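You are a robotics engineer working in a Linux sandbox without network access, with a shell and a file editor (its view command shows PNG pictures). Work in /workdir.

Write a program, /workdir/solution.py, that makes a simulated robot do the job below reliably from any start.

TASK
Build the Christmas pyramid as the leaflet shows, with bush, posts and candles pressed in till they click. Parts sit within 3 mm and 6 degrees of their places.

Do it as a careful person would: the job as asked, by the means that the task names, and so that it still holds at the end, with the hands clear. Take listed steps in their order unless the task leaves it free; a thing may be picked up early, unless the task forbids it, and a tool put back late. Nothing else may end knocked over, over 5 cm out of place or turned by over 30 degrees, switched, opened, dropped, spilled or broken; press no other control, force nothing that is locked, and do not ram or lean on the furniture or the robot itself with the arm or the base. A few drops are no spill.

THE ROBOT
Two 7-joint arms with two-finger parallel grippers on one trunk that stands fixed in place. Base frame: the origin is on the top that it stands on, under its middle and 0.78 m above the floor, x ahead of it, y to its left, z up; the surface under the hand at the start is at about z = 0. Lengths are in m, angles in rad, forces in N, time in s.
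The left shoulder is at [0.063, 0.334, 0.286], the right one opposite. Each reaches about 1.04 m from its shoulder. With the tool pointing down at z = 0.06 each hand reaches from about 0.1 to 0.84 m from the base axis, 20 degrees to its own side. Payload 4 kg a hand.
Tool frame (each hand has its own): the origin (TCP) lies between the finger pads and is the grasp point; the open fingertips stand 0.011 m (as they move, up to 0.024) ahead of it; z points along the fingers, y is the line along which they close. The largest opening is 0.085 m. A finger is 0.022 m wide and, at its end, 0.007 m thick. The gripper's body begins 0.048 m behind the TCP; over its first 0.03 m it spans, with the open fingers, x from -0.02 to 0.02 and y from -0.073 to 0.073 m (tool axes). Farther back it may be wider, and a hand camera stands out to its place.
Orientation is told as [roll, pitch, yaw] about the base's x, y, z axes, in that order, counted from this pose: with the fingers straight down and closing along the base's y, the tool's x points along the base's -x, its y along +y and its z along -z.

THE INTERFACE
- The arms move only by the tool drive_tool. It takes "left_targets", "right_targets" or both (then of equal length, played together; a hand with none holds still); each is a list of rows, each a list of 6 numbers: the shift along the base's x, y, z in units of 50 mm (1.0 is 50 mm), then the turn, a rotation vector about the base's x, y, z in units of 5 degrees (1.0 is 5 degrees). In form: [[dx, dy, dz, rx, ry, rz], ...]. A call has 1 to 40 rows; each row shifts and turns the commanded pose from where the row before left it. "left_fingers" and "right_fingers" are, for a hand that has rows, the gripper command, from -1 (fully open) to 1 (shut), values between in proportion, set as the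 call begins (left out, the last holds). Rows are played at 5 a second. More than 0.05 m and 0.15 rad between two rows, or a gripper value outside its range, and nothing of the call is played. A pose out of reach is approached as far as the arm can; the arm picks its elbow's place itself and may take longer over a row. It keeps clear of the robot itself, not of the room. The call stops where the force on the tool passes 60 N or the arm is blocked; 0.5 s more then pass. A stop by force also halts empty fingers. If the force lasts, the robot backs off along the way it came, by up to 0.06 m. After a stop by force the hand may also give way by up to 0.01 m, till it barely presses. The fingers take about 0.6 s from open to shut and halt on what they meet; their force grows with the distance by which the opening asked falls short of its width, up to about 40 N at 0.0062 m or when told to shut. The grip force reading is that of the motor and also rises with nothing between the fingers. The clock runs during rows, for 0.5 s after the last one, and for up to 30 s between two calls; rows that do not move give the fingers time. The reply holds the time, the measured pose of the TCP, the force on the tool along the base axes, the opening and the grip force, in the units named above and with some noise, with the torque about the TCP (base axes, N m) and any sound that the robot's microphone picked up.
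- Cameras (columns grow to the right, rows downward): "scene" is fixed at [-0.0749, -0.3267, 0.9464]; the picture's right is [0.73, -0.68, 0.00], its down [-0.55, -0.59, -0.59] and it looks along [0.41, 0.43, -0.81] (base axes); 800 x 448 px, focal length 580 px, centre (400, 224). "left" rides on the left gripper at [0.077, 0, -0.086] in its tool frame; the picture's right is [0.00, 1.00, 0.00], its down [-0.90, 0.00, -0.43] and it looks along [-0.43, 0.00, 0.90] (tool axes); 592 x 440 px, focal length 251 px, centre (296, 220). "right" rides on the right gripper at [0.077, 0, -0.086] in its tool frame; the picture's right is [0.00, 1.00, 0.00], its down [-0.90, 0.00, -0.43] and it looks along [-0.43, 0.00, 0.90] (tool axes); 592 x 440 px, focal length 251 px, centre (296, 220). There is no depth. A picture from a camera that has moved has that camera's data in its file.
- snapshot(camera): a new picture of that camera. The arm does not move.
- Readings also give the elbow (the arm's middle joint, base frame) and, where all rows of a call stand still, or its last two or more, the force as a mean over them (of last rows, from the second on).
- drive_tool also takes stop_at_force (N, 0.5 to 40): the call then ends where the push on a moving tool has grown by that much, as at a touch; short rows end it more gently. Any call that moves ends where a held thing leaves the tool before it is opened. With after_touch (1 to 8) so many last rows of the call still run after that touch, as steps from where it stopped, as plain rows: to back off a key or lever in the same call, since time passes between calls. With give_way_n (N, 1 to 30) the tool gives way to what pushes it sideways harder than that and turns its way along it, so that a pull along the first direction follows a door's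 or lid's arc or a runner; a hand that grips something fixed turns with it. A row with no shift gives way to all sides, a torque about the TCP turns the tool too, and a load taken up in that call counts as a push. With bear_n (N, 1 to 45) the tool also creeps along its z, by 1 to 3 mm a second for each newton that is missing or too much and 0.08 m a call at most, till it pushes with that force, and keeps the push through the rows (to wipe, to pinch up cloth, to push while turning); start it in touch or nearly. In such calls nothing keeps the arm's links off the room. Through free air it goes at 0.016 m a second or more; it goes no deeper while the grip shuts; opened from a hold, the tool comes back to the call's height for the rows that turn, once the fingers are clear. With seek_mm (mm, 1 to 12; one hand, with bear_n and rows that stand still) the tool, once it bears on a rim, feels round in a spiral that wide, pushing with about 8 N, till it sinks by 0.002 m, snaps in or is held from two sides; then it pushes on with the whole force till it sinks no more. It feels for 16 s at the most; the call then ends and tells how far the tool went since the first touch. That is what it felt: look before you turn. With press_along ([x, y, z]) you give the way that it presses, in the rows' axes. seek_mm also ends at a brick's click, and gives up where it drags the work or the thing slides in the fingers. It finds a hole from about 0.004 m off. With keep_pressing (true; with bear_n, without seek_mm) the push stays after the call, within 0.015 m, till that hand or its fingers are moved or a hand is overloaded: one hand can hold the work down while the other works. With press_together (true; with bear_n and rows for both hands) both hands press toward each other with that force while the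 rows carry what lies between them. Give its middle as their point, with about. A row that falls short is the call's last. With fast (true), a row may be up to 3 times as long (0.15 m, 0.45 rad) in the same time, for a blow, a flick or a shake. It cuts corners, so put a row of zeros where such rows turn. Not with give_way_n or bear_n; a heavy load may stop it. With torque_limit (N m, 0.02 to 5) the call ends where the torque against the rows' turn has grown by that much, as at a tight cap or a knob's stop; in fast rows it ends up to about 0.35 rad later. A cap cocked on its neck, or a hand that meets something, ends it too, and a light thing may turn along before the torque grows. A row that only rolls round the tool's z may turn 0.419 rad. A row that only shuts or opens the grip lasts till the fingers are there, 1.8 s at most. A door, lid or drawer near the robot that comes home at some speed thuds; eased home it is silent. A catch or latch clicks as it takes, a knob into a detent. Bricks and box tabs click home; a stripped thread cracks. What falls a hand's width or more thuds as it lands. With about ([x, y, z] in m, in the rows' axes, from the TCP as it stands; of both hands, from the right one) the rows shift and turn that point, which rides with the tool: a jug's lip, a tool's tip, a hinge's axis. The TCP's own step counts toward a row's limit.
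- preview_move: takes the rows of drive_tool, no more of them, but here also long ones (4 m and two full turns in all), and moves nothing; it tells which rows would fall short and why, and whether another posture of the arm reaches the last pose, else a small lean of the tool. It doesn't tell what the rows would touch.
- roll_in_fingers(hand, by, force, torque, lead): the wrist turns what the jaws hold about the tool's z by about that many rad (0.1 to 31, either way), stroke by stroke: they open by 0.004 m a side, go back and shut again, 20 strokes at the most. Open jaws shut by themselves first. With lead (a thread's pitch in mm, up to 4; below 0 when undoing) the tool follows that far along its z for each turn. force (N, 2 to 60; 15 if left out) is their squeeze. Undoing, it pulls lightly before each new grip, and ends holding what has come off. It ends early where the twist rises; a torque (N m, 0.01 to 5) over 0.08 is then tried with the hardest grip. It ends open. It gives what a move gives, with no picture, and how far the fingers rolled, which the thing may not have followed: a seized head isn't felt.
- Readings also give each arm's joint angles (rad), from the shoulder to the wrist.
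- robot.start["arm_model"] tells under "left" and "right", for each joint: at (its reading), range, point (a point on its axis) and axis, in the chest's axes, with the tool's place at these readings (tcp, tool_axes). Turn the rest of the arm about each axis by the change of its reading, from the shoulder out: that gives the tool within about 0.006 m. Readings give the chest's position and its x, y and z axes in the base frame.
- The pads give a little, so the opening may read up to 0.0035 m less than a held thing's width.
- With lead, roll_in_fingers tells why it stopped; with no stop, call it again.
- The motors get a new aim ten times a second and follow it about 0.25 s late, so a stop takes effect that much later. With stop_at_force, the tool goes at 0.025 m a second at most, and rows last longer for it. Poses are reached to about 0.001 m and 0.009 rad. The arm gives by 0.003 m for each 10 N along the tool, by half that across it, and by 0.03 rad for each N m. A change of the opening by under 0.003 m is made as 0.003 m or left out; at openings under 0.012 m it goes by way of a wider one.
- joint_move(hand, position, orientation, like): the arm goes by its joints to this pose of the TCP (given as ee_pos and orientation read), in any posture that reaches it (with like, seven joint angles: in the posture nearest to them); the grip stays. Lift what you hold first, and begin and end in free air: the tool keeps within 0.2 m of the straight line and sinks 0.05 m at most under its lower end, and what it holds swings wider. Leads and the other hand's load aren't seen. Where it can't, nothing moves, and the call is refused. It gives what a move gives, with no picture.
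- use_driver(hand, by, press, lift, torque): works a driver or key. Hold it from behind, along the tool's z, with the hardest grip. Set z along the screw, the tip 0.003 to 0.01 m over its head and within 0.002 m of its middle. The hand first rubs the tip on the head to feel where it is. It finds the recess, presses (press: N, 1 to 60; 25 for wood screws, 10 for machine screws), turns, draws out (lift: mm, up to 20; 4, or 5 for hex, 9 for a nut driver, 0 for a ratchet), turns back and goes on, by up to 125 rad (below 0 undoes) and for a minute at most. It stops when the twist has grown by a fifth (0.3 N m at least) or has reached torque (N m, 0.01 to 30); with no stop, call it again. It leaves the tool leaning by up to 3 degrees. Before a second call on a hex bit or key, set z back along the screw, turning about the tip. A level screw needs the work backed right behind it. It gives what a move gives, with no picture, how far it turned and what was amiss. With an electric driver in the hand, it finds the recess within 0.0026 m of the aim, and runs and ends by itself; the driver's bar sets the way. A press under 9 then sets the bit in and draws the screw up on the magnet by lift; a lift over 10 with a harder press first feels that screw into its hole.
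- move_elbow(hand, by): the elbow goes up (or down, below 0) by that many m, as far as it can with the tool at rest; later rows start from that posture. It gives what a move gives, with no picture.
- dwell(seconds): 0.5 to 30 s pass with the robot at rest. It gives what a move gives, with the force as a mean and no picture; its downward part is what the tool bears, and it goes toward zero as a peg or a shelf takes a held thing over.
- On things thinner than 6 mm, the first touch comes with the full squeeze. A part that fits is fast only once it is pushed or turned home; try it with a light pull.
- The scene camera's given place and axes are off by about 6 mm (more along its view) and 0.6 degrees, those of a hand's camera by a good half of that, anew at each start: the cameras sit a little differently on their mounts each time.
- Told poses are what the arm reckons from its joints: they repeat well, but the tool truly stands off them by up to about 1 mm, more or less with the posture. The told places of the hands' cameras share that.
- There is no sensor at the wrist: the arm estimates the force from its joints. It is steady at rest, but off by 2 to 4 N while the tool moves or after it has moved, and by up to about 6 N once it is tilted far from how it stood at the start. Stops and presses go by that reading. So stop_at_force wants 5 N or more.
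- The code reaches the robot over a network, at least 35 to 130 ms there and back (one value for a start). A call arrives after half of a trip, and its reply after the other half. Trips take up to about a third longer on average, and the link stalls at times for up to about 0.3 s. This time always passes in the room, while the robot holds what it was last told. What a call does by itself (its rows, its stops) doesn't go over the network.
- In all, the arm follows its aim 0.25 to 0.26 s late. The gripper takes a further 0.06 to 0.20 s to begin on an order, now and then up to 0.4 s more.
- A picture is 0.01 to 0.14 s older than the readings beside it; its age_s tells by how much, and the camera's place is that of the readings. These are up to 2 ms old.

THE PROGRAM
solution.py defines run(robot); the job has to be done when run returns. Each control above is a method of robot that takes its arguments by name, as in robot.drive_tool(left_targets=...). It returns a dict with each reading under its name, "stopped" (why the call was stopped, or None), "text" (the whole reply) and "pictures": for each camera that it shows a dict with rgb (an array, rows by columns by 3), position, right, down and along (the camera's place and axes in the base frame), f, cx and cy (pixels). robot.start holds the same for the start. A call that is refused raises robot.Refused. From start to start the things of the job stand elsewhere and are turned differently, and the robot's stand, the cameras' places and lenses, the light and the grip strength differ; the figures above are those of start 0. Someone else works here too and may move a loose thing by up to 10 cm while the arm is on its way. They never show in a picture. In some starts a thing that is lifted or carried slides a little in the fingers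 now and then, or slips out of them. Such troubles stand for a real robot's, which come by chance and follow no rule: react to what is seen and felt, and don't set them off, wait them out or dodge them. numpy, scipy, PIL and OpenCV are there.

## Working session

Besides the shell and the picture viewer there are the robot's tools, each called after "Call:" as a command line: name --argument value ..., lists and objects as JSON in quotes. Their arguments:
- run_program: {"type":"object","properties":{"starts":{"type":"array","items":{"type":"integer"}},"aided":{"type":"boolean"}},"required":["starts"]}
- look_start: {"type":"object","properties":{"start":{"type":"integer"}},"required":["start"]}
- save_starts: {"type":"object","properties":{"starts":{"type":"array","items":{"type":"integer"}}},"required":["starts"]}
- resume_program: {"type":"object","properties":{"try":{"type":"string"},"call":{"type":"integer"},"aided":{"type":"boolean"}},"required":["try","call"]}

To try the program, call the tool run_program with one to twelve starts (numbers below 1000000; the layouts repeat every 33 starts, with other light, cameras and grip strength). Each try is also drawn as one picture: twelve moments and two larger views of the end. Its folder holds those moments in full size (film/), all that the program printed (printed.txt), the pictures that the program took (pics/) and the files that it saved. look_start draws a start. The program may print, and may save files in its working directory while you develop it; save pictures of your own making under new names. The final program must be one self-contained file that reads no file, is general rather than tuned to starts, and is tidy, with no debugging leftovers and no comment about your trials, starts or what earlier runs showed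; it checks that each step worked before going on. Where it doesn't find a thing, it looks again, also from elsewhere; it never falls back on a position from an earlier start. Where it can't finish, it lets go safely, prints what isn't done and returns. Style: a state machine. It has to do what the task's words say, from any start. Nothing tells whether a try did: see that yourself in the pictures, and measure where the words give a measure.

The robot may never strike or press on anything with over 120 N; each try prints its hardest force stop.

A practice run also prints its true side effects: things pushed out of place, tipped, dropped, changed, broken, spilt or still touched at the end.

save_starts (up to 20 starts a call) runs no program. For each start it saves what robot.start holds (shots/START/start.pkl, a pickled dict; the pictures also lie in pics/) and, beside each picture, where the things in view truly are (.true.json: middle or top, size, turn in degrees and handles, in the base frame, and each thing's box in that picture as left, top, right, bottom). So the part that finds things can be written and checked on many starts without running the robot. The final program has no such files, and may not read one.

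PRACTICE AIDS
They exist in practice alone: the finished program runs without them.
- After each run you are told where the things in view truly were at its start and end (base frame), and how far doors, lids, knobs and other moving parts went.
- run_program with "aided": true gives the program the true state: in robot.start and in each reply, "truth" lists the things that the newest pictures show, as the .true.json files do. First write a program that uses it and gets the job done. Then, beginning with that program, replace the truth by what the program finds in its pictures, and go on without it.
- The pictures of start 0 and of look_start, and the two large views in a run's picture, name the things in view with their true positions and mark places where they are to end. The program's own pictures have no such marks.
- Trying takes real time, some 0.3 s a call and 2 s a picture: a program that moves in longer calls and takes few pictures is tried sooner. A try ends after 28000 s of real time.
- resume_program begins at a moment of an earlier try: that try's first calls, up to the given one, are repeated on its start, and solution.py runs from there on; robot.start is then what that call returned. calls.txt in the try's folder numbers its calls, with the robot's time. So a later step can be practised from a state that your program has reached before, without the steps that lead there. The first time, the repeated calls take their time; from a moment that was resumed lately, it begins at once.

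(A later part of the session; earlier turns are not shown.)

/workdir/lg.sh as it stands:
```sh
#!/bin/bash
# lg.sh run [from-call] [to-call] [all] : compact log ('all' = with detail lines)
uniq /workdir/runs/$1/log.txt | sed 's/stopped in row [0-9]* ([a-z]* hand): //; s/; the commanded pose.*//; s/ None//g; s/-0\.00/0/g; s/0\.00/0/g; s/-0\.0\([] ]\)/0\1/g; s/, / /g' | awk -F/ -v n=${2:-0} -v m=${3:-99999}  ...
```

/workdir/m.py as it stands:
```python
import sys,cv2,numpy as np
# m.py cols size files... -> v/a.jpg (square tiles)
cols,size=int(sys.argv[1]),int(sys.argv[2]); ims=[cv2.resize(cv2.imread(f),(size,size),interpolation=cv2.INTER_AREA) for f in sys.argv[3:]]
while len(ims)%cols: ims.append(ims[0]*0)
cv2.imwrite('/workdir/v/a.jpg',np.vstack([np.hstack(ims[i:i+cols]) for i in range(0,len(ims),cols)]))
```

```bash
cd /workdir && cat src/80_job.py
```

```text
# ---------------------------------------------------------------- the job

class State(enum.Enum):
    SURVEY = enum.auto()        # look over the whole table
    SEARCH = enum.auto()        # look round one spot
    FIND = enum.auto()          # bring the list of parts up to date from those pictures
    CHOOSE = enum.auto()        # plan the leaflet's next step
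    APPROACH = enum.auto()      # hover over the part and measure it
    FLATTEN = enum.auto()       # lay a vane that lies on its blade's edge flat
    GRASP = enum.auto()
    ALIGN = enum.auto()         # carry it over its seat and measure both, with the other hand looking on
    INSERT = enum.auto()
    SET_DOWN = enum.auto()      # put it on the mat, to be gripped anew
    RELEASE = enum.auto()
    CHECK = enum.auto()         # see that it sits in its seat
    PRESS = enum.auto()         # press on a part that has not clicked yet
    SQUARE = enum.auto()        # turn the turntable or the hub back to where the leaflet has it
    INSPECT = enum.auto()       # look round the finished pyramid
    RECOVER = enum.auto()
    FINISH = enum.auto()
    END = enum.auto()


SURVEY_SPOTS = [(0.23, 0.57, 0), (0.40, 0.52, 10), (0.40, 0.32, 10), (0.40, 0.10, 10), (0.25, 0.08, 0)]
HOPS = np.concatenate([[0 * X], 1.1 * MM * circle(8)[[0, 4, 2, 6, 1, 5, 3, 7]], 2.1 * MM * circle(12)])
LEEWAYS = (0.0, 0.008, 0.016, 0.025, 0.04, 0.06, 0.1)   # by which a hand may reach in among the clutter for a part
HOVER = 0.02    # the height over its seat's mouth at which a part is measured
MOST_SECONDS, MOST_MISHAPS, MOST_DETOURS, MOST_SEARCHES = 3300, 40, 12, 6
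TROUBLES = (Failed, ArithmeticError, LookupError, ValueError)   # the latter from pictures that show too little


class Job:
    def __init__(self, robot):
        self.link = Link(robot)
        self.hands = [Hand(self.link, name) for name in HANDS]
        self.hands[0].other, self.hands[1].other = self.hands[::-1]
        self.world = World(self.hands)
        self.planner = Planner(self.world)
        self.hand = self.hands[0]       # the one that works; the other is parked or looks on
        self.watched = False
        self.plan = self.part = None
        self.stance = None              # while the fingers are round a part
        self.views, self.box, self.spot = [], None, None
        self.mishaps, self.mirages = [], []
        self.unheard = []               # parts that are down in their seats, but were not heard to click
        self.surveys = self.searches = self.approaches = self.tries = self.detours = self.squarings = 0
        self.inspected = False

    @property
    def strain(self):
        """The share of its patience that the job has used up."""
        return max(self.link.readings["t"] / MOST_SECONDS, len(self.mishaps) / MOST_MISHAPS, self.detours / MOST_DETOURS)

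    @property
    def quitting(self):
        return self.strain >= 1

    def run(self, state=State.SURVEY):
        while state is not State.END:
            checkpoint(self, state)  #dev
            try:
                state = getattr(self, "on_" + (state if self.strain < 1.1 else State.FINISH).name.lower())()
            except TROUBLES as trouble:
                if not isinstance(trouble, Failed): log('EXCEPTION', traceback.format_exc())  #dev
                print(f"{state.name.lower()}: {trouble}")
                log('FAILED', state.name, trouble)  #dev
                self.mishaps.append(state)
                state = State.RECOVER

    # ------------------------------------------------------------ moving and looking

    def park(self, hand):
        self.watched = False
        if gap(hand.tool, hand.parking)[0] > 0.02:
            go(self.world, hand, hand.parking)

    def use(self, hand):
        self.park(hand.other)
        self.hand = hand

    def look_from(self, tools):
        views = []
        for tool in tools:
            try:
                go(self.world, self.hand, tool)
            except NoWay as trouble:
                log('skipped view', trouble)  #dev
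                continue
            views.append(self.hand.look())
        return views

    def look_round(self, point, distance, stride):
        self.use(self.hand)
        if len(ring(self.world, self.hand, point, distance)) < 5:
            self.use(min(self.hands, key=lambda hand: math.dist(hand.arm.shoulder, point)))
        self.views = self.look_from(ring(self.world, self.hand, point, distance)[::stride])
        self.box, self.spot = around(point, 0.2), None

    def calibrate_camera(self):
        foot, mount = self.world.first(FOOT), self.hand.mount
        views = self.look_from(ring(self.world, self.hand, foot.middle, 0.35))
        if len(views) < 4:
            raise Failed("too few views of the foot")
        foot.place = calibrate(mount, views, FOOT.shape, foot.place)
        spots = carry(foot.place, 0.04 * circle(40) + 0.02 * Z)
        colours = np.concatenate([view.lookup(view.rgb, view.project(spots)) for view in views])
        mount.cast[:2] = np.median(tones(colours), 0)[:2] - FOOT_TONE
        mount.known = True
        log('calibrated', self.hand.name, len(views), eul(mount.error), eul(foot.place), mount.cast, min(refine(FOOT.shape, foot.place, [v], [.001] * 6, slacks=(1, 1, .8)).score for v in views))  #dev

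    def call_onlooker(self):
        """Brings the other hand to where it sees the held part from the side."""
        seated = self.goal() @ inverse(self.hand.grip)
        for tool in side_views(self.world, self.hand, [seated, shifted(seated, BACK * self.plan.put.away)])[:4]:
            try:
                travel(self.world, self.hand.other, tool)
            except NoWay as trouble:
                log('no side view', trouble)  #dev
                continue
            self.watched = True
            log('onlooker', tooleul(tool), detail=True)  #dev
            return

    def side_view(self):
        """The onlooker's picture, in a list that is empty if there is no onlooker."""
        views = [self.hand.other.look()] if self.watched else []
        for view in views:
            register(self.world, view)
        return views

    def track_host(self, views):
        """Measures the spindle or the rotor that the held part is to go on."""
        world, kind = self.world, self.part.kind
        host = SPINDLE if kind in THREADED else STEPS[kind].parent
        if host is SPINDLE:
            return track_spindle(world, views)
        return host is FOOT or track_rotor(world, world.first(host), views)

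    # ------------------------------------------------------------ fitting a part

    def goal(self):
        """The seat's pose, turned as the plan has the part go in."""
        kind, put = self.part.kind, self.plan.put
        place = self.world.first(STEPS[kind].parent).place @ STEPS[kind].seats[put.site.seat]
        if not kind.folds:
            return spun_like(place, put.place)
        return min(likenesses(kind, place), key=lambda like: gap(like, put.place)[1])

    def off_plan(self):
        """Whether the hand would stand elsewhere at the seat than where it is known to have room."""
        return not np.less(gap(self.goal() @ inverse(self.hand.grip), self.plan.put.tool), (6 * MM, 4.5 * DEG)).all()

    def replan(self, to_seat=True):
        """Finds a way to put the part as it is now held into a seat, or else on the mat."""
        self.use(self.hand)
        planner, grasp = self.planner, replace(self.plan.grasp, tool=inverse(self.hand.grip), turns_into=None)
        choices = [planner.spare_sites, planner.seats][:1 + grasp.firm][::-1 if to_seat and not self.quitting else 1]
        put = next(filter(None, (planner.stance(self.hand, grasp, sites(self.part)) for sites in choices)), None)
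        if not put:
            raise Failed(f"no place to put the {self.part.kind.name}")
        self.plan = Plan(self.hand, grasp, self.plan.take, put)
        log('REPLAN', put.site.seat, put.cost, tooleul(put.tool))  #dev
        return State.SET_DOWN if put.site.seat is None else State.ALIGN

    def steer(self, place):
        """Brings the held part's lower end to a pose more finely than the arm's own steps."""
        hand, tilt = self.hand, np.zeros(3)
        hand.move(place @ inverse(hand.grip), 0.06)
        for _ in range(3):
            miss = level(place[:3, 3] - hand.held[:3, 3])
            log('  miss', miss * 1000, detail=True)  #dev
            if np.linalg.norm(miss) < 0.4 * MM:
                break
            lever = hand.held[2, 3] - hand.tool[2, 3]
            spin = np.cross(Z, miss) / lever
            if np.linalg.norm(miss) > 0.7 * MM or np.linalg.norm(tilt + spin) > 1.6 * DEG or abs(lever) > 0.07:
                hand.step(miss)
            else:
                hand.step(np.zeros(3), spin)
                tilt += spin

    def work_in(self, way, spare=2 * MM):
        """Lowers the held part by a vector, or to within `spare` of that; where it stands on a rim, it tries beside."""
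        hand, down = self.hand, unit(way)
        end, last = hand.tool[:3, 3] + way, HOPS[0]
        for hop in HOPS[:21 if self.tries else 9]:
            if hop.any():
                hand.drive([np.r_[-2.5 * MM * down, 0, 0, 0], np.r_[hop - last, 0, 0, 0]])
            hand.sink(down, (end - hand.tool[:3, 3]) @ down)
            log('  in', np.linalg.norm(way) * 1000, 'hop', hop[:2] * 1000, 'left', (end - hand.tool[:3, 3]) @ down * 1000, 'off', (hand.held[:3, 3] - self.goal()[:3, 3]) * 1000, detail=not hop.any() and (end - hand.tool[:3, 3]) @ down < spare)  #dev
            if (end - hand.tool[:3, 3]) @ down < spare or self.link.clicked:
                return
            if not hop.any(): show('blocked', hand.look(), [(self.part.kind.shape, hand.held)], (), hand.held[:3, 3]); log('  truth', truth_of(self.link, self.part))  #dev
            last = hop
        raise Failed(f"the {self.part.kind.name} does not go in")

    def thread(self, goal):
        """Passes the held part over the spindle's tip and shoulder."""
        spindle = self.world.first(SPINDLE).place
        self.steer(pose(carry(spindle, (TIP + 3 * MM) * Z), goal[:3, :3]))
        self.work_in(-11 * MM * spindle[:3, 2])
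        self.work_in(-(TIP - SHOULDER - 3 * MM) * spindle[:3, 2])

    def reach_in(self, stance, tool):
        self.hand.move(shifted(tool, 0.03 * stance.away))
        self.stance = stance
        self.hand.move(tool, 0.05, stop_at_force=12)

    def let_go(self):
        stance, self.stance, self.hand.load = self.stance, None, None
        self.hand.open(stance.opening)
        self.hand.move(shifted(self.hand.tool, BACK * stance.away), 0.06)

    def count_as_fitted(self):
        part, step = self.part, STEPS[self.part.kind]
        part.parent, part.seat = self.world.first(step.parent), self.plan.put.site.seat
        part.place = step.resting(part.parent, part.seat)
        if part.kind in (TURNTABLE, HUB):
            part.place = spun_like(part.place, self.hand.tool @ self.hand.grip)
        part.fast = step.clicks and self.link.clicked

    def askew(self):
        """By how much the part's full rotor is turned from where the leaflet has it."""
        rotor = self.part.parent
        if rotor.kind not in THREADED or len(self.world.fitted(self.part.kind)) < self.part.kind.count:
            return 0.0
        wanted = self.world.first(FOOT).place @ STEPS[rotor.kind].seats[0]
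        return wrap(yaw_of(rotor.place) - yaw_of(wanted), 2 * math.pi / rotor.kind.folds)

    def undone(self):
        """The parts that are not known to be home, in the leaflet's order."""
        home = {kind: sum(t.fast or not step.clicks for t in self.world.fitted(kind)) for kind, step in STEPS.items()}
        return [kind for kind in STEPS for _ in range(kind.count - home[kind])]

    # ------------------------------------------------------------ states

    def on_survey(self):
        world, self.views = self.world, []
        aside, yaw = (0.04 * math.sin(2.1 * self.surveys) * (X + Y), math.pi + 0.4 * math.sin(1.3 * self.surveys))
        self.surveys += 1
        for hand in sorted(self.hands, key=lambda hand: hand is not self.hand):
            self.use(hand)
            self.views += self.look_from([pose(aside + (x, y * hand.side, 0.3), tool_turn(yaw, pitch * DEG))
                                          for x, y, pitch in SURVEY_SPOTS])
            if not world.first(FOOT):
                fits = search(FOOT, self.views, (0.2, 0.55, -0.3, 0.35), world)
                log('foot', [f.score for f in fits[:2]])  #dev
                if fits and fits[0].score > 0.2:
                    world.add(FOOT, min(likenesses(FOOT, fits[0].place), key=lambda place: abs(yaw_of(place))))
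            if world.first(FOOT) and not hand.mount.known:
                self.calibrate_camera()
        if not all(hand.mount.known for hand in self.hands):
            raise Failed("the foot has not been seen by both hands")
        foot = world.first(FOOT).place
        if not world.mat:
            world.mat = find_mat(self.views, foot)
            world.fence()
        self.box, self.spot = (0.03, 0.62, foot[1, 3] - 0.55, foot[1, 3] + 0.6), None
        return State.FIND

    def on_search(self):
        self.look_round(self.spot, 0.3, 2)
        return State.FIND

    def on_inspect(self):
        self.inspected = True
        self.look_round(self.world.first(FOOT).middle + 0.1 * Z, 0.3, 1)
        return State.FIND

    def on_find(self):
        world = self.world
        review_fitted(world, self.views)
        for thing in review_loose(world, [t for t in world.things if not t.parent and t.kind is not FOOT], self.views):
            world.remove(thing)
        leads = find_missing(world, self.views, self.box, self.mirages)
        self.views = []
        suspects = [t.middle for t in world.things if t.doubts]
        if self.quitting or not (suspects or any(world.missing(kind) for kind in STEPS)):
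            return State.CHOOSE
        self.searches += 1
        if self.searches > MOST_SEARCHES:
            return State.CHOOSE
        self.spot = next(iter(leads + suspects), None)
        return State.SEARCH if self.spot is not None and self.searches % 2 else State.SURVEY

    def on_choose(self):
        world, undone = self.world, self.undone()
        world.fence()
        if self.quitting or not undone:
            return State.FINISH if self.quitting or self.inspected else State.INSPECT
        kind = undone[0]
        self.part = next((t for t in world.fitted(kind) if STEPS[kind].clicks and not t.fast), None)
        if self.part:
            return State.PRESS
        loose = world.loose(kind)
        if not loose:
            return State.SURVEY if self.searches <= MOST_SEARCHES else State.FINISH
        in_the_way = [t for t in loose if np.linalg.norm(level(t.middle - world.first(FOOT).middle)) < 0.11]
        near_clutter = any(world.zone_room(carry(t.place, kind.shape.sparse)).min() < 0.04 for t in loose)
        for leeway in LEEWAYS if near_clutter else LEEWAYS[:1]:
            world.fence(leeway)
            self.plan = self.planner.next_move(in_the_way[:1] or loose, self.hand)
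            if self.plan:
                break
        else:
            world.fence()
            self.spot = loose[self.searches % len(loose)].middle
            self.searches += 1
            print(f"no way to take a {kind.name} to its place")
            return State.SEARCH if self.searches <= MOST_SEARCHES else State.FINISH
        self.part, self.tries = self.plan.take.site.thing, 0
        p = self.plan; log('PLAN', kind.name, p.hand.name, 'seat', p.put.site.seat, 'cost', p.take.cost, p.put.cost, 'grasp', tooleul(p.grasp.tool), 'take', tooleul(p.take.tool), round(p.take.opening * 1000), 'put', tooleul(p.put.tool), round(p.put.opening * 1000))  #dev
        return State.APPROACH

    def on_approach(self):
        world, take, grasp, part = self.world, self.plan.take, self.plan.grasp, self.part
        self.use(self.plan.hand)
        self.hand.open(take.opening)
        self.approaches += 1
        point, place, views = carry(take.place, grasp.point), take.place, []
        for last, leeway in ((False, (15 * MM, 25 * DEG)), (True, (5 * MM, 7 * DEG))):
            hover = shifted(place @ grasp.tool, BACK * take.away)
            if last:
                go(world, self.hand, hover)
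                views.append(self.hand.look())
            else:
                views = self.look_from(viewpoints(world, self.hand, hover, point, [part], 1))
            if not views:
                continue
            fit = locate(part.kind, place, views, world, occluders(world, part))
            log('close', fit.score, fit.count, 'moved', eul(inverse(take.place) @ fit.place), truth_of(self.link, Thing(part.kind, fit.place)), detail=fit.score > 0.55)  #dev
            show('close', views[-1], [(part.kind.shape, fit.place)], occluders(world, part))  #dev
            if fit.score < (0.38 if last else 0.3) and (last or fit.count > 50):
                self.spot = part.middle
                self.mirages.append((part.kind, part.place))
                world.remove(part)
                raise Failed(f"the {part.kind.name} is not where it was")
            if fit.score > 0.5 or last:
                part.place = place = fit.place if part.kind.folds else spun_like(fit.place, take.place)
            if not np.less(gap(place @ grasp.tool, take.tool), leeway).all():
                log('replanning', gap(place @ grasp.tool, take.tool))  #dev
                if self.approaches > 1:
                    self.planner.failures.append((self.hand, take.tool))
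                return State.CHOOSE
        near = [t for t in world.things if not t.parent and t.kind is not FOOT and t is not part and math.dist(t.middle, point) < 0.08]
        review_loose(world, near, views)
        self.approaches = 0
        return State.GRASP if grasp.width else State.FLATTEN

    def on_flatten(self):
        hand, part, (low, high) = self.hand, self.part, blade_edges(self.part.place)
        width, outward = math.dist(low, high), unit(level(high - low))
        angles = np.linspace(math.asin((high - low)[2] / width), 3.5 * MM / width, 14)
        arc = [low + width * (math.cos(angle) * outward + math.sin(angle) * Z) - 2 * MM * outward for angle in angles]
        log('FLATTEN', hand.name, tooleul(hand.tool), eul(self.part.place), truth_of(self.link, self.part))  #dev
        self.detours, self.spot = self.detours + 1, part.middle
        self.world.remove(part)
        hand.move(part.place @ self.plan.grasp.tool, 0.05, stop_at_force=12)
        try:
            hand.follow([shifted(hand.tool, point - carry(part.place, self.plan.grasp.point)) for point in arc])
        except NoWay:
            self.world.stands.append((VANE_HOLDER.shape, pose(arc[-1] - 4 * MM * Z)))
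        hand.step(BACK * Z)
        return State.SEARCH

    def on_grasp(self):
        hand, part, grasp = self.hand, self.part, self.plan.grasp
        tool = part.place @ grasp.tool
        lack = 1 * MM - self.world.height(jaws_shape(half_mm(grasp.width)), tool)
        self.reach_in(self.plan.take, shifted(tool, max(0.0, lack) * Z))
        off = inverse(tool) @ hand.tool
        hand.shut()
        log('grasped', hand.opening * 1000, 'of', grasp.width * 1000, eul(off), hand.reading('wrist_force'), detail=True)  #dev
        if not grasp.held.width - 4 * MM < hand.opening < grasp.width + 3 * MM:
            raise Failed(f"the fingers missed the {part.kind.name}")
        miss = pose(off[:3, 3] * (1, 0, 1), turn(rotvec(off) * Y))
        hand.load, hand.grip, self.plan.grasp, self.stance = part, inverse(grasp.held.tool @ miss), grasp.held, None
        hand.step(self.world.way_out(part) * Z, speed=0.06)
        if grasp.turns_into and hand.opening > grasp.held.width + 2.5 * MM:
            hand.grip, self.plan.grasp = inverse(grasp.tool @ miss), grasp
            self.planner.jams += 1
            return self.replan()
        return State.SET_DOWN if self.plan.put.site.seat is None else State.ALIGN

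    def on_align(self):
        world, hand, kind = self.world, self.hand, self.part.kind
        step = STEPS[kind]

        def above(height):
            return self.goal() @ pose((step.depth + height) * Z) @ inverse(hand.grip)

        hosts = world.all(step.parent) + world.all(BUSH) + world.all(SPINDLE) * (kind in THREADED)
        tools = viewpoints(world, hand, above(HOVER), carry(self.goal(), step.depth * Z), hosts, 1 + (self.tries > 0))
        views = self.look_from(tools) or self.look_from([above(HOVER + 0.04)])
        if views and not track_foot(world, views):
            views += self.look_from(ring(world, hand, world.first(FOOT).middle, 0.4)[::3])
            track_foot(world, views)
        if self.off_plan():
            return self.replan()
        go(world, hand, above(HOVER))
        views.append(hand.look())
        foot_seen = track_foot(world, views)
        if self.off_plan():
            return self.replan()
        self.call_onlooker()
        side = self.side_view()
        if not (foot_seen or side and track_foot(world, side)):
            raise Failed("the foot is not seen")
        if not self.track_host(views + side):
            raise Failed(f"the {kind.name}'s seat is not seen")
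        fit = fit_grip(world, hand, views[-1:] + side, self.plan.grasp.point)
        for v in views[-1:] + side: show('grip', v, [(kind.shape, fit.place)], occluders(world, self.part))  #dev
        if not side: log('UNWATCHED', fit.score)  #dev
        if fit.score < 0.35:
            raise Failed(f"the {kind.name} is not seen in the fingers")
        hand.grip = inverse(hand.tool) @ fit.place
        self.part.place = fit.place
        return self.replan() if self.off_plan() else State.INSERT

    def on_insert(self):
        hand, kind, goal = self.hand, self.part.kind, self.goal()
        step, axis, self.link.clicked = STEPS[kind], goal[:3, 2], False
        if kind in (TURNTABLE, BEAM):
            self.thread(goal)
        if kind is not TURNTABLE:
            self.steer(goal @ pose((0.018 if kind is BEAM else step.depth + 3 * MM) * Z))
        way = goal[:3, 3] - 1.5 * MM * axis - hand.held[:3, 3]
        self.work_in(way if kind is TURNTABLE else way @ axis * axis, 1.5 * MM + min(0.45 * step.depth, 5 * MM))
        if step.clicks and not self.link.clicked:
            hand.sink(-axis, 0.02, force=28 if hand.tool[2, 2] < -0.95 else 16)
            log('  pressed', self.link.clicked, (hand.held[:3, 3] - goal[:3, 3]) * 1000, detail=self.link.clicked)  #dev
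        return State.RELEASE

    def on_set_down(self):
        hand, put = self.hand, self.plan.put
        self.detours += 1
        go(self.world, hand, shifted(put.tool, 0.025 * Z))
        hand.move(shifted(put.tool, 0.015 * Z), 0.05, stop_at_force=12)
        hand.sink(-Z, 0.016, force=3)
        as_planned = gap(hand.held, put.place)[1] < 10 * DEG
        self.part.place, self.stance = put.place, put
        self.let_go()
        if put.site.steady and as_planned:
            return State.CHOOSE
        self.spot = level(self.part.middle)
        self.world.remove(self.part)
        return State.SEARCH

    def on_release(self):
        self.count_as_fitted()
        self.plan.put.tool, self.stance = inverse(self.part.parent.place) @ self.hand.tool, self.plan.put
        self.searches, self.detours, self.squarings, self.inspected = 0, 0, 0, False
        self.let_go()
        self.part.fast = STEPS[self.part.kind].clicks and self.link.clicked
        return State.CHECK

    def on_check(self):
        world, part = self.world, self.part
        views = [self.hand.look(), *self.side_view()]
        for again in (False, True):
            if again:
                views += self.look_from(viewpoints(world, self.hand, self.hand.tool, part.middle, [part], 2))
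            if part.parent.kind in THREADED:
                track_rotor(world, part.parent, views)
            if in_seat(world, part, views) or part.fast:
                log('FITTED', part.kind.name, part.seat, truth_of(self.link, part), 'askew', self.askew() / DEG)  #dev
                return State.SQUARE if abs(self.askew()) > 3 * DEG and self.squarings < 2 else State.CHOOSE
        part.doubts, self.spot = SURE, part.middle
        raise Failed(f"the {part.kind.name} is not seen in its seat")

    def on_press(self):
        part, self.link.clicked = self.part, False
        rest, top = STEPS[part.kind].resting(part.parent, part.seat), part.kind.shape.skin[:, 2].max() * Z
        self.plan = self.planner.poke(Site(part, part.place), carry(part.place, top) + 6 * MM * Z, (0,), self.hand)
        proud = 0.0
        if self.plan:
            hand, over = self.plan.hand, self.plan.take.tool
            self.use(hand)
            go(self.world, hand, shifted(over, BACK * Z))
            hand.shut()
            hand.move(over, 0.05, stop_at_force=12)
            hand.sink(-Z, 0.034, force=46)
            proud = (carry(hand.tool, fingertip(0) * Z) - carry(rest, top))[2]
            hand.move(shifted(over, 0.03 * Z))
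            log('  top press', self.link.clicked, proud * 1000)  #dev
        if not self.link.clicked:
            if part.doubted or proud > 3 * MM:
                part.parent = part.seat = None
                raise Failed(f"the {part.kind.name} is not down in its seat")
            self.unheard.append(part)
        part.place, part.fast, part.doubts = rest, True, 0
        return State.CHOOSE

    def on_square(self):
        world, hand, rotor, put = self.world, self.hand, self.part.parent, self.plan.put
        self.squarings += 1
        angle, centre, tool = -self.askew(), rotor.place[:3, 3], rotor.place @ put.tool
        turns = [np.r_[0, 0, 0, angle * share * Z] for share in np.linspace(0, 1, 2 + int(abs(angle) / (2.5 * DEG)))]
        tools, shape = [nudge(tool, by, centre) for by in turns], hand_shape(half_mm(put.opening))
        fixed = [t.body for t in world.things if t is not rotor and t.parent is not rotor]
        log('SQUARE', angle / DEG)  #dev
        if hand.arm.glide(hand.joints, *tools) is None or any(
                nearness(shape, t, fixed) < 2 * MM or world.zone_room(carry(t, shape.sparse)).min() < 0 for t in tools):
            return State.CHOOSE
        go(world, hand, shifted(tool, BACK * put.away))
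        self.reach_in(put, tool)
        hand.shut()
        hand.follow(tools[1:])
        world.shift(rotor, nudge(rotor.place, turns[-1], centre))
        self.let_go()
        return State.CHECK

    def on_recover(self):
        world, hand, failed = self.world, self.hand, self.mishaps[-1]
        if not world.mat:
            return State.FINISH if self.quitting or self.surveys > MOST_SEARCHES else State.SURVEY
        if hand.has_lost_load:
            hand.load, self.spot = None, level(self.part.middle)
            if failed is State.INSERT:
                self.count_as_fitted()
                self.part.doubts = SURE
            else:
                world.remove(self.part)
            hand.step(BACK * Z, speed=0.06)
        if hand.load:
            self.tries += 1
            if self.tries > 1:
                self.planner.failures.append((hand, self.plan.put.tool))
            if world.room(hand, hand.tool) < 0.012:
                hand.step(world.way_out(self.part) * Z, speed=0.05)
            return self.replan(self.tries < 4)
        if self.stance:
            self.let_go()
        elif world.room(hand, hand.tool) < 1 * MM:
            hand.step(0.03 * Z, speed=0.05)
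        if failed in (State.APPROACH, State.GRASP) and self.spot is None:
            self.planner.failures.append((self.plan.hand, self.plan.take.tool))
        return State.CHOOSE if self.spot is None or self.quitting else State.SEARCH

    def on_finish(self):
        hand, undone = self.hand, self.undone()
        try:
            if hand.load and not hand.has_lost_load:
                hand.sink(-Z, self.world.height(*hand.load.body), force=3)
                hand.load = None
                hand.open(hand.opening + 0.012)
                hand.step(BACK * Z, speed=0.06)
            hand.load = None
            self.park(hand)
            self.park(hand.other)
        except TROUBLES as trouble:
            print(f"finish: {trouble}")
        faults = [kind.name for kind in undone] + [f"{t.kind.name} (no click heard)" for t in self.unheard]
        faults += [f"{t.kind.name} (not seen in its seat)" for t in self.world.things if t.doubted]
        print("not done: " + ", ".join(faults) if faults else "the pyramid is built")
        return State.END


def run(robot):
    Job(robot).run()
```

```bash
cd /workdir && ./lg.sh 029_start81 300 420 | head -90
```

```text
326/546 FITTED post 0  askew 0
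326/546 PLAN post right seat 1 cost 0.06 0.03 grasp (0 0 109 0 0 0) take (470 -270 118 0 0 -78) 32 put (360 -148 137 0 0 -75) 32
343/572 grip 0.10 182.22 [-0.61 -0.35 1.44 0.98 0.42 0] slid 0.35 [4.5 0.7 -0.9 1.2 -19.1 0.0] was  now 
343/572 FAILED ALIGN the post is not seen in the fingers
345/578 REPLAN 1 0.02 (361 -148 138 0 0 -75)
353/588 grip 0.15 183.10 [-0.04 0 1.37 0.69 -0.42 0] slid 0.32 [4.2 0.4 -0.3 0.5 -18.8 0] was  now 
353/588 FAILED ALIGN the post is not seen in the fingers
355/595 REPLAN 1 0.05 (360 -148 138 0 0 -105)
365/607 grip 0.18 189.96 [-2.32 0.08 1.10 0.73 0.47 0] slid 0.35 [4.4 1.0 -1.3 0 -16.8 0] was  now 
366/612 REPLAN 1 0.16 (359 -152 135 0 17 -90)
375/625 grip 0.21 174.53 [-0.53 -0.24 1.20 0.96 -1.53 0.30] slid 0.32 [2.9 0.9 2.9 -0.3 4.2 -0.1] was  now 
375/625 FAILED ALIGN the post is not seen in the fingers
377/631 REPLAN 1 0.17 (364 -151 136 0 17 -30)
386/644   ! drive_tool the held thing left the tool
387/646 FAILED ALIGN the post slipped out
397/679 found post (0.75 0.18) ((354 44 14 6 1 2))
397/679 found vane holder (0.33 0.30) 
397/679 PLAN post right seat 1 cost 0.05 0.04 grasp (0 0 109 0 0 0) take (356 32 123 -1 6 -88) 32 put (360 -148 138 0 0 -105) 32
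400/686 close 0.09 171.02 moved [1.7 -2.6 13.0 0.5 -2.1 4.4] 
400/686 FAILED APPROACH the post is not where it was
409/711 found post (0.15 0.15) ((531 -132 0 0 0 -3))
409/711 found post (0.21 0.20) ((149 309 10 -108 88 161))
409/711 found vane holder (0.60 0.42) 
```

```bash
cd /workdir && cat src/75_measure.py src/60_hand.py
```

```text
# ---------------------------------------------------------------- keeping track of the parts

FOUND = 0.42    # the score from which a fit is believed


def around(point, reach):
    return point[0] - reach, point[0] + reach, point[1] - reach, point[1] + reach


def occluders(world, thing):
    """What stands about and may hide a thing."""
    return world.bodies(thing, *(hand.load for hand in world.hands))


def fit_grip(world, hand, views, point):
    """Fits the held part's pose. One camera sees too little of a slide between the pads; with two it is sought."""
    shape, others, start, axes = hand.load.kind.shape, occluders(world, hand.load), hand.held, hand.tool[:3, :3]

    def fit_from(place, loose, **options):
        spread = (loose * MM, 0.7 * MM, loose * MM, 1 * DEG, 1.5 * loose * DEG, 1 * DEG)
        return refine(shape, place, views, spread, others, axes=axes, pivot=point, **options)

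    if len(views) < 2:
        return fit_from(start, 0.7)
    notch = min(6 * DEG, 5 * MM / np.linalg.norm(shape.sparse - point, axis=1).max())
    slides = [nudge(start, np.r_[axes @ (x * MM, 0, z * MM), axes[:, 1] * k * notch], carry(start, point))
              for x, z in ((0, 0), (0, 4), (0, 8), (0, 12), (0, -4), (4, 2), (-4, 2))
              for k in (0, 1, -1, 2.2, -2.2, 3.7, -3.7, 5.5, -5.5)]
    rough = sorted((fit_from(place, 2, slacks=(3, 2, 1.5)) for place in slides), key=lambda fit: -fit.score)
    kept, slid = fit_from(start, 2), best_fit(fit_from(fit.place, 2) for fit in rough[:4])
    log('grip', kept.score, kept.count, eul(inverse(hand.tool) @ kept.place @ inverse(hand.grip)), 'slid', slid.score, eul(inverse(hand.tool) @ slid.place @ inverse(hand.grip)), 'was', truth_of(hand.link, Thing(hand.load.kind, start)), 'now', truth_of(hand.link, Thing(hand.load.kind, kept.place))[1:2], detail=slid.score < kept.score + 0.05 and gap(kept.place, start)[0] < 0.002)  #dev
    return slid if slid.score > kept.score + 0.05 else kept


def track_foot(world, views):
    """Finds the foot anew, even where it has been moved; tells whether it is where the views would show it."""
    foot = world.first(FOOT)
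    spread = [2 * MM] * 2 + [0.7 * MM] + [0.05 * DEG] * 2 + [1.5 * DEG]
    fit = refine(FOOT.shape, foot.place, views, spread, occluders(world, foot))
    log('foot', fit.score, fit.count, eul(fit.place), detail=fit.score > 0.55)  #dev
    if fit.count < 100:
        return True
    if fit.score < FOUND:
        fit = best_fit([fit, *search(FOOT, views, around(foot.middle, 0.15), world)])
    if fit.score > FOUND:
        world.shift(foot, min(likenesses(FOOT, fit.place), key=lambda place: gap(place, foot.place)[1]))
    return fit.score > FOUND


def register(world, view):
    """Corrects a view's place so that it agrees with the other camera on where the foot is."""
    foot = world.first(FOOT)
    fit = refine(FOOT.shape, foot.place, [view], [2 * MM] * 3 + [0.05 * DEG] * 3, occluders(world, foot))
    log('register', fit.score, fit.count, eul(inverse(foot.place) @ fit.place), detail=fit.score > 0.5 and fit.count > 100)  #dev
    if fit.score > FOUND:
        view.told = foot.place @ inverse(fit.place) @ view.told


def track_spindle(world, views):
    """Finds how the spindle leans in its bush; tells whether it was seen."""
    spindle, pivot = world.first(SPINDLE), 0.01 * Z
    upright, others = STEPS[SPINDLE].resting(spindle.parent, 0), occluders(world, spindle)
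    starts = [nudge(upright, np.r_[0, 0, 0, lean * DEG], carry(upright, pivot)) for lean in [0 * X, *0.8 * circle(6)]]
    fits = [refine(SPINDLE.shape, start, views, [0.3 * MM] * 3 + [0.5 * DEG] * 2 + [0.01 * DEG], others, pivot=pivot)
            for start in starts]
    fit = max(fits, key=lambda fit: fit.score - 0.02 * (lean_of(fit.place) / DEG) ** 2)
    seen = fit.score > 0.35 and lean_of(fit.place) < 2.5 * DEG
    log('spindle', fit.score, fit.count, eul(fit.place), truth_of(world.hands[0].link, Thing(SPINDLE, fit.place)), detail=fit.score > 0.5)  #dev
    for v in views: show('spindle', v, [(SPINDLE.shape, fit.place)], others, carry(fit.place, 0.16 * Z))  #dev
    if seen:
        world.shift(spindle, fit.place)
    return seen


def track_rotor(world, rotor, views):
    """Finds how the turntable or the hub has turned and tipped; tells whether it was seen."""
    kind, others, period = rotor.kind, occluders(world, rotor), 2 * math.pi / rotor.kind.folds
    centre = STEPS[SPINDLE].resting(world.first(FOOT), 0) @ STEPS[kind].seats[0]
    spread = [1 * MM] * 2 + [0.6 * MM] + [1.2 * DEG] * 2 + [8 * DEG]
    starts = [pose(centre[:3, 3], turn(Z * (yaw_of(rotor.place) + angle))) for angle in (steps(period, 9 * DEG) - 0.5) * period]
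    fit = best_fit(refine(kind.shape, start, views, spread, others) for start in [rotor.place, *starts])
    log(kind.name, fit.score, fit.count, eul(fit.place), truth_of(world.hands[0].link, Thing(kind, fit.place)), detail=fit.score > 0.55 and gap(fit.place, rotor.place)[1] < 3 * DEG)  #dev
    if fit.score < FOUND or fit.count < 60:
        return False
    place = min(likenesses(kind, fit.place), key=lambda p: gap(p, rotor.place)[1])
    riders = [t for t in world.things if t.parent is rotor and not t.doubted]
    if gap(place, rotor.place)[1] > 6 * DEG and 0 < len(riders) < kind.folds:
        solid = world.bodies(*riders, *(hand.load for hand in world.hands))
        place = max(likenesses(kind, place), key=lambda p: sum(
            refine(t.kind.shape, p @ inverse(rotor.place) @ t.place, views, [1 * MM] * 3 + [2 * DEG] * 3, solid).score
            for t in riders))
    world.shift(rotor, place)
    return True


def in_seat(world, thing, views):
    """Whether the views show a fitted part in its seat; None where they show too little of it."""
    kind, step = thing.kind, STEPS[thing.kind]
    rest = step.resting(thing.parent, thing.seat)
    if kind in (TURNTABLE, HUB):
        track_rotor(world, thing, views)
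        rest = spun_like(rest, thing.place)
    lean = 0.6 * DEG if kind is SPINDLE else 2 * DEG
    fit = refine(kind.shape, rest, views, [1.2 * MM] * 3 + [lean] * 2 + [2.5 * DEG], occluders(world, thing), pivot=0 * Z)
    distance, angle = gap(rest, fit.place)
    good = fit.score > 0.36 and distance < 3.5 * MM and angle < 6 * DEG
    log('seat?', kind.name, thing.seat, good, fit.score, fit.count, eul(inverse(rest) @ fit.place), truth_of(world.hands[0].link, Thing(kind, fit.place)), detail=good and fit.score > 0.52)  #dev
    for v in views[:1 if good else 3]: show('seat', v, [(kind.shape, fit.place)], occluders(world, thing))  #dev
    if fit.count < 30:
        return None
    if good and kind not in (SPINDLE, TURNTABLE, HUB) and not thing.fast:
        thing.place = fit.place
    return good


def stuck(world, thing, views):
    """The best fit for a part that stands above its seat."""
    step = STEPS[thing.kind]
    rest = spun_like(step.resting(thing.parent, thing.seat), thing.place)
    return best_fit(refine(thing.kind.shape, shifted(rest, rise * Z), views, [3 * MM] * 3 + [8 * DEG] * 3, occluders(world, thing))
                    for rise in np.arange(4 * MM, step.depth + 3 * MM, 4 * MM))


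def pinned(world, thing):
    """Whether a part cannot have left its seat, as it has clicked or another is threaded on over it."""
    stack = (SPINDLE, *THREADED)
    over = stack[stack.index(thing.kind) + 1:] if thing.kind in stack else ()
    return thing.fast or any(not t.doubts for kind in over for t in world.fitted(kind))


def review_fitted(world, views):
    """Doubts the fitted parts that are not seen in their seats, and frees those that are seen above them."""
    track_foot(world, views)
    for thing in [t for kind in STEPS for t in world.fitted(kind)]:
        near = nearest_views(views, thing.middle, 5)
        verdict = in_seat(world, thing, near) if near and thing in world.things and not thing.fast else None
        if verdict is None:
            continue
        thing.doubts = 0 if verdict or pinned(world, thing) else thing.doubts + 1
        if thing.doubted:
            fit = stuck(world, thing, near)
            log('stuck?', fit.score, eul(fit.place))  #dev
            if fit.score > 0.55 and not np.less(gap(fit.place, thing.place), (3.5 * MM, 8 * DEG)).all():
                world.remove(thing)
                world.add(thing.kind, fit.place)


def review_loose(world, things, views):
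    """Corrects the poses of loose parts that the views show well; gives those that seem to be gone."""
    gone = []
    for thing in things:
        near = nearest_views(views, thing.middle, 4)
        if len(near) >= 2:
            fit = locate(thing.kind, thing.place, near, world, occluders(world, thing))
            if fit.count > 60 and fit.score > 0.55:
                thing.place = fit.place
            elif fit.count > 100 and fit.score < 0.3 and thing.kind is not VANE_HOLDER:
                log('gone', thing.kind.name, fit.score, fit.count, eul(thing.place))  #dev
                gone.append(thing)
    return gone


def leaners(world, kind, views, others):
    """Fits for a kind of part in those of its stands that are not known to be taken."""
    stands = [place for shape, place in world.stands if shape is STANDS.get(kind)
              and all(gap(place, thing.place)[0] > 0.01 for thing in world.all(kind))]
    nears = [nearest_views(views, carry(place, kind.shape.middle), 4) for place in stands]
    return [locate_in_stand(kind, place, near, world, others) for place, near in zip(stands, nears) if len(near) > 1]


def find_missing(world, views, box, mirages):
    """Adds the missing parts that the views show; gives the places of matches too poor to be believed."""
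    leads = []
    for kind in (TURNTABLE, HUB, BEAM, POST, SPINDLE, CANDLE, SPRUCE, VANE, BUSH, VANE_HOLDER):
        for model in (stood(kind), kind) if kind in STANDS else (kind,):
            wanted, doubted = world.missing(kind), [t for t in world.all(kind) if t.doubted]
            if not wanted:
                break
            others = world.bodies(*doubted)
            fits = search(model, views, box, world, others, wanted, leaners(world, model, views, others))
            log('found', kind.name, [f.score for f in fits[:wanted + 1]], [eul(f.place).round().astype(int).tolist() for f in fits[:wanted]] if kind is not VANE_HOLDER else '')  #dev
            fits = [fit for fit in fits if sum(other is kind and gap(fit.place, place)[0] < 0.015 for other, place in mirages) < 2
                    and not any(overlap(kind.shape, fit.place, *t.body) for t in doubted)]
            for fit in fits[:wanted]:
                if fit.score > FOUND + 0.08 * bool(doubted):
                    world.add(kind, fit.place)
                    if model is not kind:
                        world.stands.append((STANDS[kind], fit.place))
                elif kind is not VANE_HOLDER:
                    leads.append(fit)
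    return [fit.place[:3, 3] for fit in sorted(leads, key=lambda fit: -fit.score) if fit.score > 0.3]


# ---------------------------------------------------------------- the arms

GIVE = 0.44 * MM    # by which an arm yields to each newton


class Failed(Exception):
    """Something did not go as planned; the state machine takes it from there."""


class NoWay(Failed):
    """A hand cannot get to a pose."""


class Refusal(NoWay):
    """The robot has refused a call."""


class Link:
    """The robot, with its newest readings."""

    def __init__(self, robot):
        self.robot, self.readings = robot, dict(robot.start)
        self.clicked = False

    def call(self, control, **arguments):
        try:
            reply = getattr(self.robot, control)(**arguments)
        except self.robot.Refused as refusal:
            raise Refusal(f"{control} was refused: {refusal}") from refusal
        self.readings.update(reply)
        for sound in re.findall(r"snap|click|pop", str(reply.get("heard"))):
            self.clicked = sound != "pop"
        return reply


class Hand:
    """One arm with its gripper, its camera and the part that it holds."""

    def __init__(self, link, name):
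        self.link, self.name, self.side = link, name, 1 if name == "left" else -1
        self.arm = Kinematics(link.readings["arm_model"][name], np.array(link.readings["chest position"]))
        self.mount = Mount()
        self.other = self.load = self.grip = None
        self.parking = pose((0.30, 0.63 * self.side, 0.33), tool_turn(math.pi + 0.5 * self.side))
        self.parked_links = self.links(self.arm.best(self.parking)[0])

    def reading(self, key):
        return np.array(self.link.readings[f"{self.name}_{key}"], float)

    @property
    def tool(self):
        return pose(self.reading("ee_pos"), Rotation.from_euler("xyz", self.reading("orientation")).as_matrix() @ DOWN)

    @property
    def joints(self):
        return self.reading("joint angles")

    @property
    def opening(self):
        return float(self.reading("grip_width"))

    @property
    def shape(self):
        return hand_shape(half_mm(self.opening))

    @property
    def held(self):
        """The pose of the part in the fingers."""
        return self.tool @ self.grip

    @property
    def has_lost_load(self):
        return self.load is not None and self.opening < 2 * MM

    def links(self, joints):
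        """The arm and the hand as ample capsules: two ends and a radius each."""
        elbow, wrist, tool = self.arm.forward(joints)
        return [(self.arm.shoulder, elbow, 0.08), (elbow, wrist, 0.08), (wrist, carry(tool, -0.06 * Z), 0.1)]

    def call(self, control, **arguments):
        reply = self.link.call(control, **arguments)
        if self.load:
            self.load.place = self.held
            if reply.get("stopped"):
                self.link.call("dwell", seconds=1.0)
            if self.has_lost_load:
                raise Failed(f"the {self.load.kind.name} slipped out")
        return reply

    def drive(self, moves, **options):
        """Plays moves of a shift and a turn each, one in a row, and lets the arm settle."""
        rows = np.array([*moves, np.zeros(6)]) / np.repeat([0.05, 5 * DEG], 3)
        return self.call("drive_tool", **{f"{self.name}_targets": rows.tolist()}, **options)

    def step(self, shift, spin=(0, 0, 0), speed=0.12, **options):
        """Shifts and turns the tool in a straight line."""
        count = max(np.linalg.norm(shift) / (0.2 * speed), np.linalg.norm(spin) / 0.1)
        count = min(39, max(1, math.ceil(count)))
        return self.drive([np.r_[shift, spin] / count] * count, **options)

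    def move(self, goal, speed=0.12, **options):
        for _ in range(2):
            stopped = self.step(*np.split(difference(self.tool, goal), 2), speed, **options)["stopped"]
            if stopped or gap(self.tool, goal)[0] < 1.5 * MM:
                break
        self.expect(goal)

    def follow(self, tools):
        """Passes through tool poses that lie close together."""
        self.drive([difference(a, b) for a, b in itertools.pairwise([self.tool, *tools])], stop_at_force=12)
        self.expect(tools[-1])

    def sink(self, direction, way, force=4.0):
        """Feels forward in short strides until a force builds up or a click sounds, and leaves no push behind."""
        start, idle, clicked = self.tool[:3, 3], self.reading("wrist_force"), self.link.clicked
        asked = lag = 0.0
        while asked < way - 0.1 * MM and lag < force * GIVE and self.link.clicked == clicked:
            stride = min(4.5 * MM, way - asked)
            if self.step(stride * direction, speed=0.025)["stopped"]:
                raise Failed(f"the {self.name} hand was stopped")
            asked += stride
            lag = asked - (self.tool[:3, 3] - start) @ direction
            log('    sink', asked * 1000, 'lag', lag * 1000, self.reading('wrist_force') - idle, detail=True)  #dev
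            if (idle - self.reading("wrist_force")) @ direction > force + 4:
                break
        if lag > 1.2 * MM:
            self.step(-(lag - 0.3 * MM) * direction, speed=0.05)

    def move_joints(self, goal, joints, splits=3):
        """Goes straight from joint angles to joint angles; a swing that is too wide for one call is halved."""
        path = np.array([self.arm.forward(posture)[2][:3, 3] for posture in np.linspace(self.joints, joints, 9)])
        ends = path[[0, -1]]
        try:
            if segment_distance(path, *ends).max() > 0.17 or path[:, 2].min() < ends[:, 2].min() - 0.04:
                raise Refusal("the swing is too wide")
            self.call("joint_move", hand=self.name, position=goal[:3, 3].tolist(), like=joints.tolist(),
                      orientation=roll_pitch_yaw(goal[:3, :3] @ DOWN))
        except Refusal:
            if not splits:
                raise
            middle = (self.joints + joints) / 2
            self.move_joints(self.arm.forward(middle)[2], middle, splits - 1)
            self.move_joints(goal, joints, splits - 1)
        self.expect(goal)

    def expect(self, goal):
        distance, angle = gap(self.tool, goal)
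        if distance > 4 * MM or angle > 2.5 * DEG:
            raise NoWay(f"the {self.name} hand ended {distance / MM:.0f} mm and {angle / DEG:.0f} degrees short")

    def shut(self):
        self.drive([np.zeros(6)] * 2, **{f"{self.name}_fingers": 1.0})

    def open(self, opening):
        for _ in range(2):
            self.drive([np.zeros(6)] * 2, **{f"{self.name}_fingers": float(np.clip(1 - 2 * opening / WIDEST, -1, 1))})
            if abs(self.opening - opening) < 3.5 * MM:
                return
        raise Failed(f"the {self.name} fingers are blocked")

    def look(self):
        picture = self.call("snapshot", camera=self.name)["pictures"][self.name]
        loads = [hand.load.body for hand in (self, self.other) if hand.load]
        return View(picture, self.mount, self.opening, [*loads, (self.other.shape, self.other.tool)])
```

```bash
cd /workdir && ls runs/029_start81 runs/029_start81/film; ls runs/029_start81/o | awk -F_ '$1>=326 && $1<=390' | head -50; ./lg.sh 029_start81 326 390 all | head -80
```

```text
runs/029_start81:
calls.txt
ck
film
film.png
log.txt
o
pics
printed.txt
solution.py

runs/029_start81/film:
00_0s.png
01_38s.png
02_75s.png
03_144s.png
04_202s.png
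05_288s.png
06_400s.png
07_562s.png
08_784s.png
09_921s.png
10_1077s.png
11_1255s.png
0326_042_seat.jpg
0331_043_close.jpg
0333_044_close.jpg
0343_045_grip.jpg
0343_046_grip.jpg
0353_047_grip.jpg
0353_048_grip.jpg
0365_049_grip.jpg
0365_050_grip.jpg
0375_051_grip.jpg
0375_052_grip.jpg
326/546 ~register 0.77 304.36 [-0.85 -0.37 0.17 -0.01 0 0.01]
326/546 ~seat? post 0 True 0.75 363.34 [-0.17 0.21 0.59 -0.09 -0.13 -0.01] 
326/546 FITTED post 0  askew 0
326/546 ~-- CHOOSE cpu 94 real 973
326/546 ~cost 0.10 0.06 0.03
326/546 PLAN post right seat 1 cost 0.06 0.03 grasp (0 0 109 0 0 0) take (470 -270 118 0 0 -78) 32 put (360 -148 137 0 0 -75) 32
331/556 ~close 0.70 117.42 moved [0.40 0.48 0.66 -0.02 -0.04 2.04] 
333/558 ~close 0.72 306.24 moved [0.3 0.2 0.3 0 0 4.0] 
336/563 ~grasped 16.50 of 16.00 [-0.03 0.12 -0.13 -0.38 -0.01 -0.30] [0.40 -1.40 1.30]
337/564 ~-- ALIGN cpu 95 real 990
339/567 ~foot 0.84 306.75 [361.0 -79.6 8.7 0.1 0.1 -0.3]
341/568 ~foot 0.79 751.81 [360.7 -79.7 8.7 0.1 0.1 -0.2]
342/572 ~onlooker (425 6 172 65 0 146)
343/572 ~register 0.75 345.40 [-1.43 -0.04 -0.20 0.01 0 0.04]
343/572 grip 0.10 182.22 [-0.61 -0.35 1.44 0.98 0.42 0] slid 0.35 [4.5 0.7 -0.9 1.2 -19.1 0.0] was  now 
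343/572 ~said align: the post is not seen in the fingers
343/572 FAILED ALIGN the post is not seen in the fingers
343/572 ~-- RECOVER cpu 96 real 1004
345/578 REPLAN 1 0.02 (361 -148 138 0 0 -75)
345/578 ~-- ALIGN cpu 96 real 1010
349/582 ~foot 0.81 715.32 [360.5 -79.4 8.8 0.1 0.1 -0.2]
351/584 ~foot 0.78 1162.19 [360.5 -79.5 8.7 0.0 0.1 -0.2]
352/588 ~onlooker (425 5 172 65 0 146)
353/588 ~register 0.75 346.23 [-1.36 -0.31 -0.28 0.01 0 0.04]
353/588 grip 0.15 183.10 [-0.04 0 1.37 0.69 -0.42 0] slid 0.32 [4.2 0.4 -0.3 0.5 -18.8 0] was  now 
353/588 ~said align: the post is not seen in the fingers
353/588 FAILED ALIGN the post is not seen in the fingers
353/588 ~-- RECOVER cpu 98 real 1024
355/595 REPLAN 1 0.05 (360 -148 138 0 0 -105)
355/595 ~-- ALIGN cpu 98 real 1031
361/601 ~foot 0.80 689.72 [360.3 -79.7 8.4 0.0 0.1 -0.2]
363/603 ~foot 0.79 1132.84 [360.3 -79.7 8.5 0.0 0.1 -0.2]
364/607 ~onlooker (425 5 172 65 0 146)
365/607 ~register 0.72 347.91 [-1.04 -0.30 -0.03 0 0 0.04]
365/607 grip 0.18 189.96 [-2.32 0.08 1.10 0.73 0.47 0] slid 0.35 [4.4 1.0 -1.3 0 -16.8 0] was  now 
366/612 REPLAN 1 0.16 (359 -152 135 0 17 -90)
366/612 ~-- ALIGN cpu 99 real 1060
371/619 ~foot 0.82 1055.60 [360.7 -79.6 9.0 0.0 0.1 -0.2]
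373/620 ~foot 0.81 1574.97 [360.7 -79.6 9.0 0.0 0.1 -0.2]
374/625 ~onlooker (424 4 173 65 0 146)
375/625 ~register 0.73 348.93 [-1.45 -0.12 -0.63 0.01 -0.01 0.04]
375/625 grip 0.21 174.53 [-0.53 -0.24 1.20 0.96 -1.53 0.30] slid 0.32 [2.9 0.9 2.9 -0.3 4.2 -0.1] was  now 
375/625 ~said align: the post is not seen in the fingers
375/625 FAILED ALIGN the post is not seen in the fingers
375/625 ~-- RECOVER cpu 101 real 1087
377/631 REPLAN 1 0.17 (364 -151 136 0 17 -30)
377/631 ~-- ALIGN cpu 101 real 1096
382/638 ~foot 0.78 1026.46 [360.4 -79.6 8.5 0.0 0.1 -0.2]
386/644   ! drive_tool the held thing left the tool
387/646 ~said align: the post slipped out
387/646 FAILED ALIGN the post slipped out
387/646 ~-- RECOVER cpu 102 real 1118
```

```bash
cd /workdir && python3 m.py 2 700 runs/029_start81/o/0343_045_grip.jpg runs/029_start81/o/0343_046_grip.jpg runs/029_start81/o/0375_051_grip.jpg runs/029_start81/o/0375_052_grip.jpg; ls runs/029_start81/pics | awk -F_ '$1>=335 && $1<=400' | head -40; ls runs/029_start81/pics | wc -l
```

```text
337_right.json
337_right.png
339_right.json
339_right.png
347_right.json
347_right.png
351_right.json
351_right.png
354_left.json
354_left.png
366_right.json
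366_right.png
367_left.json
367_left.png
372_right.json
372_right.png
374_right.json
374_right.png
381_right.json
381_right.png
383_right.json
383_right.png
385_left.json
385_left.png
389_right.json
389_right.png
391_right.json
391_right.png
393_right.json
393_right.png
395_left.json
395_left.png
398
```

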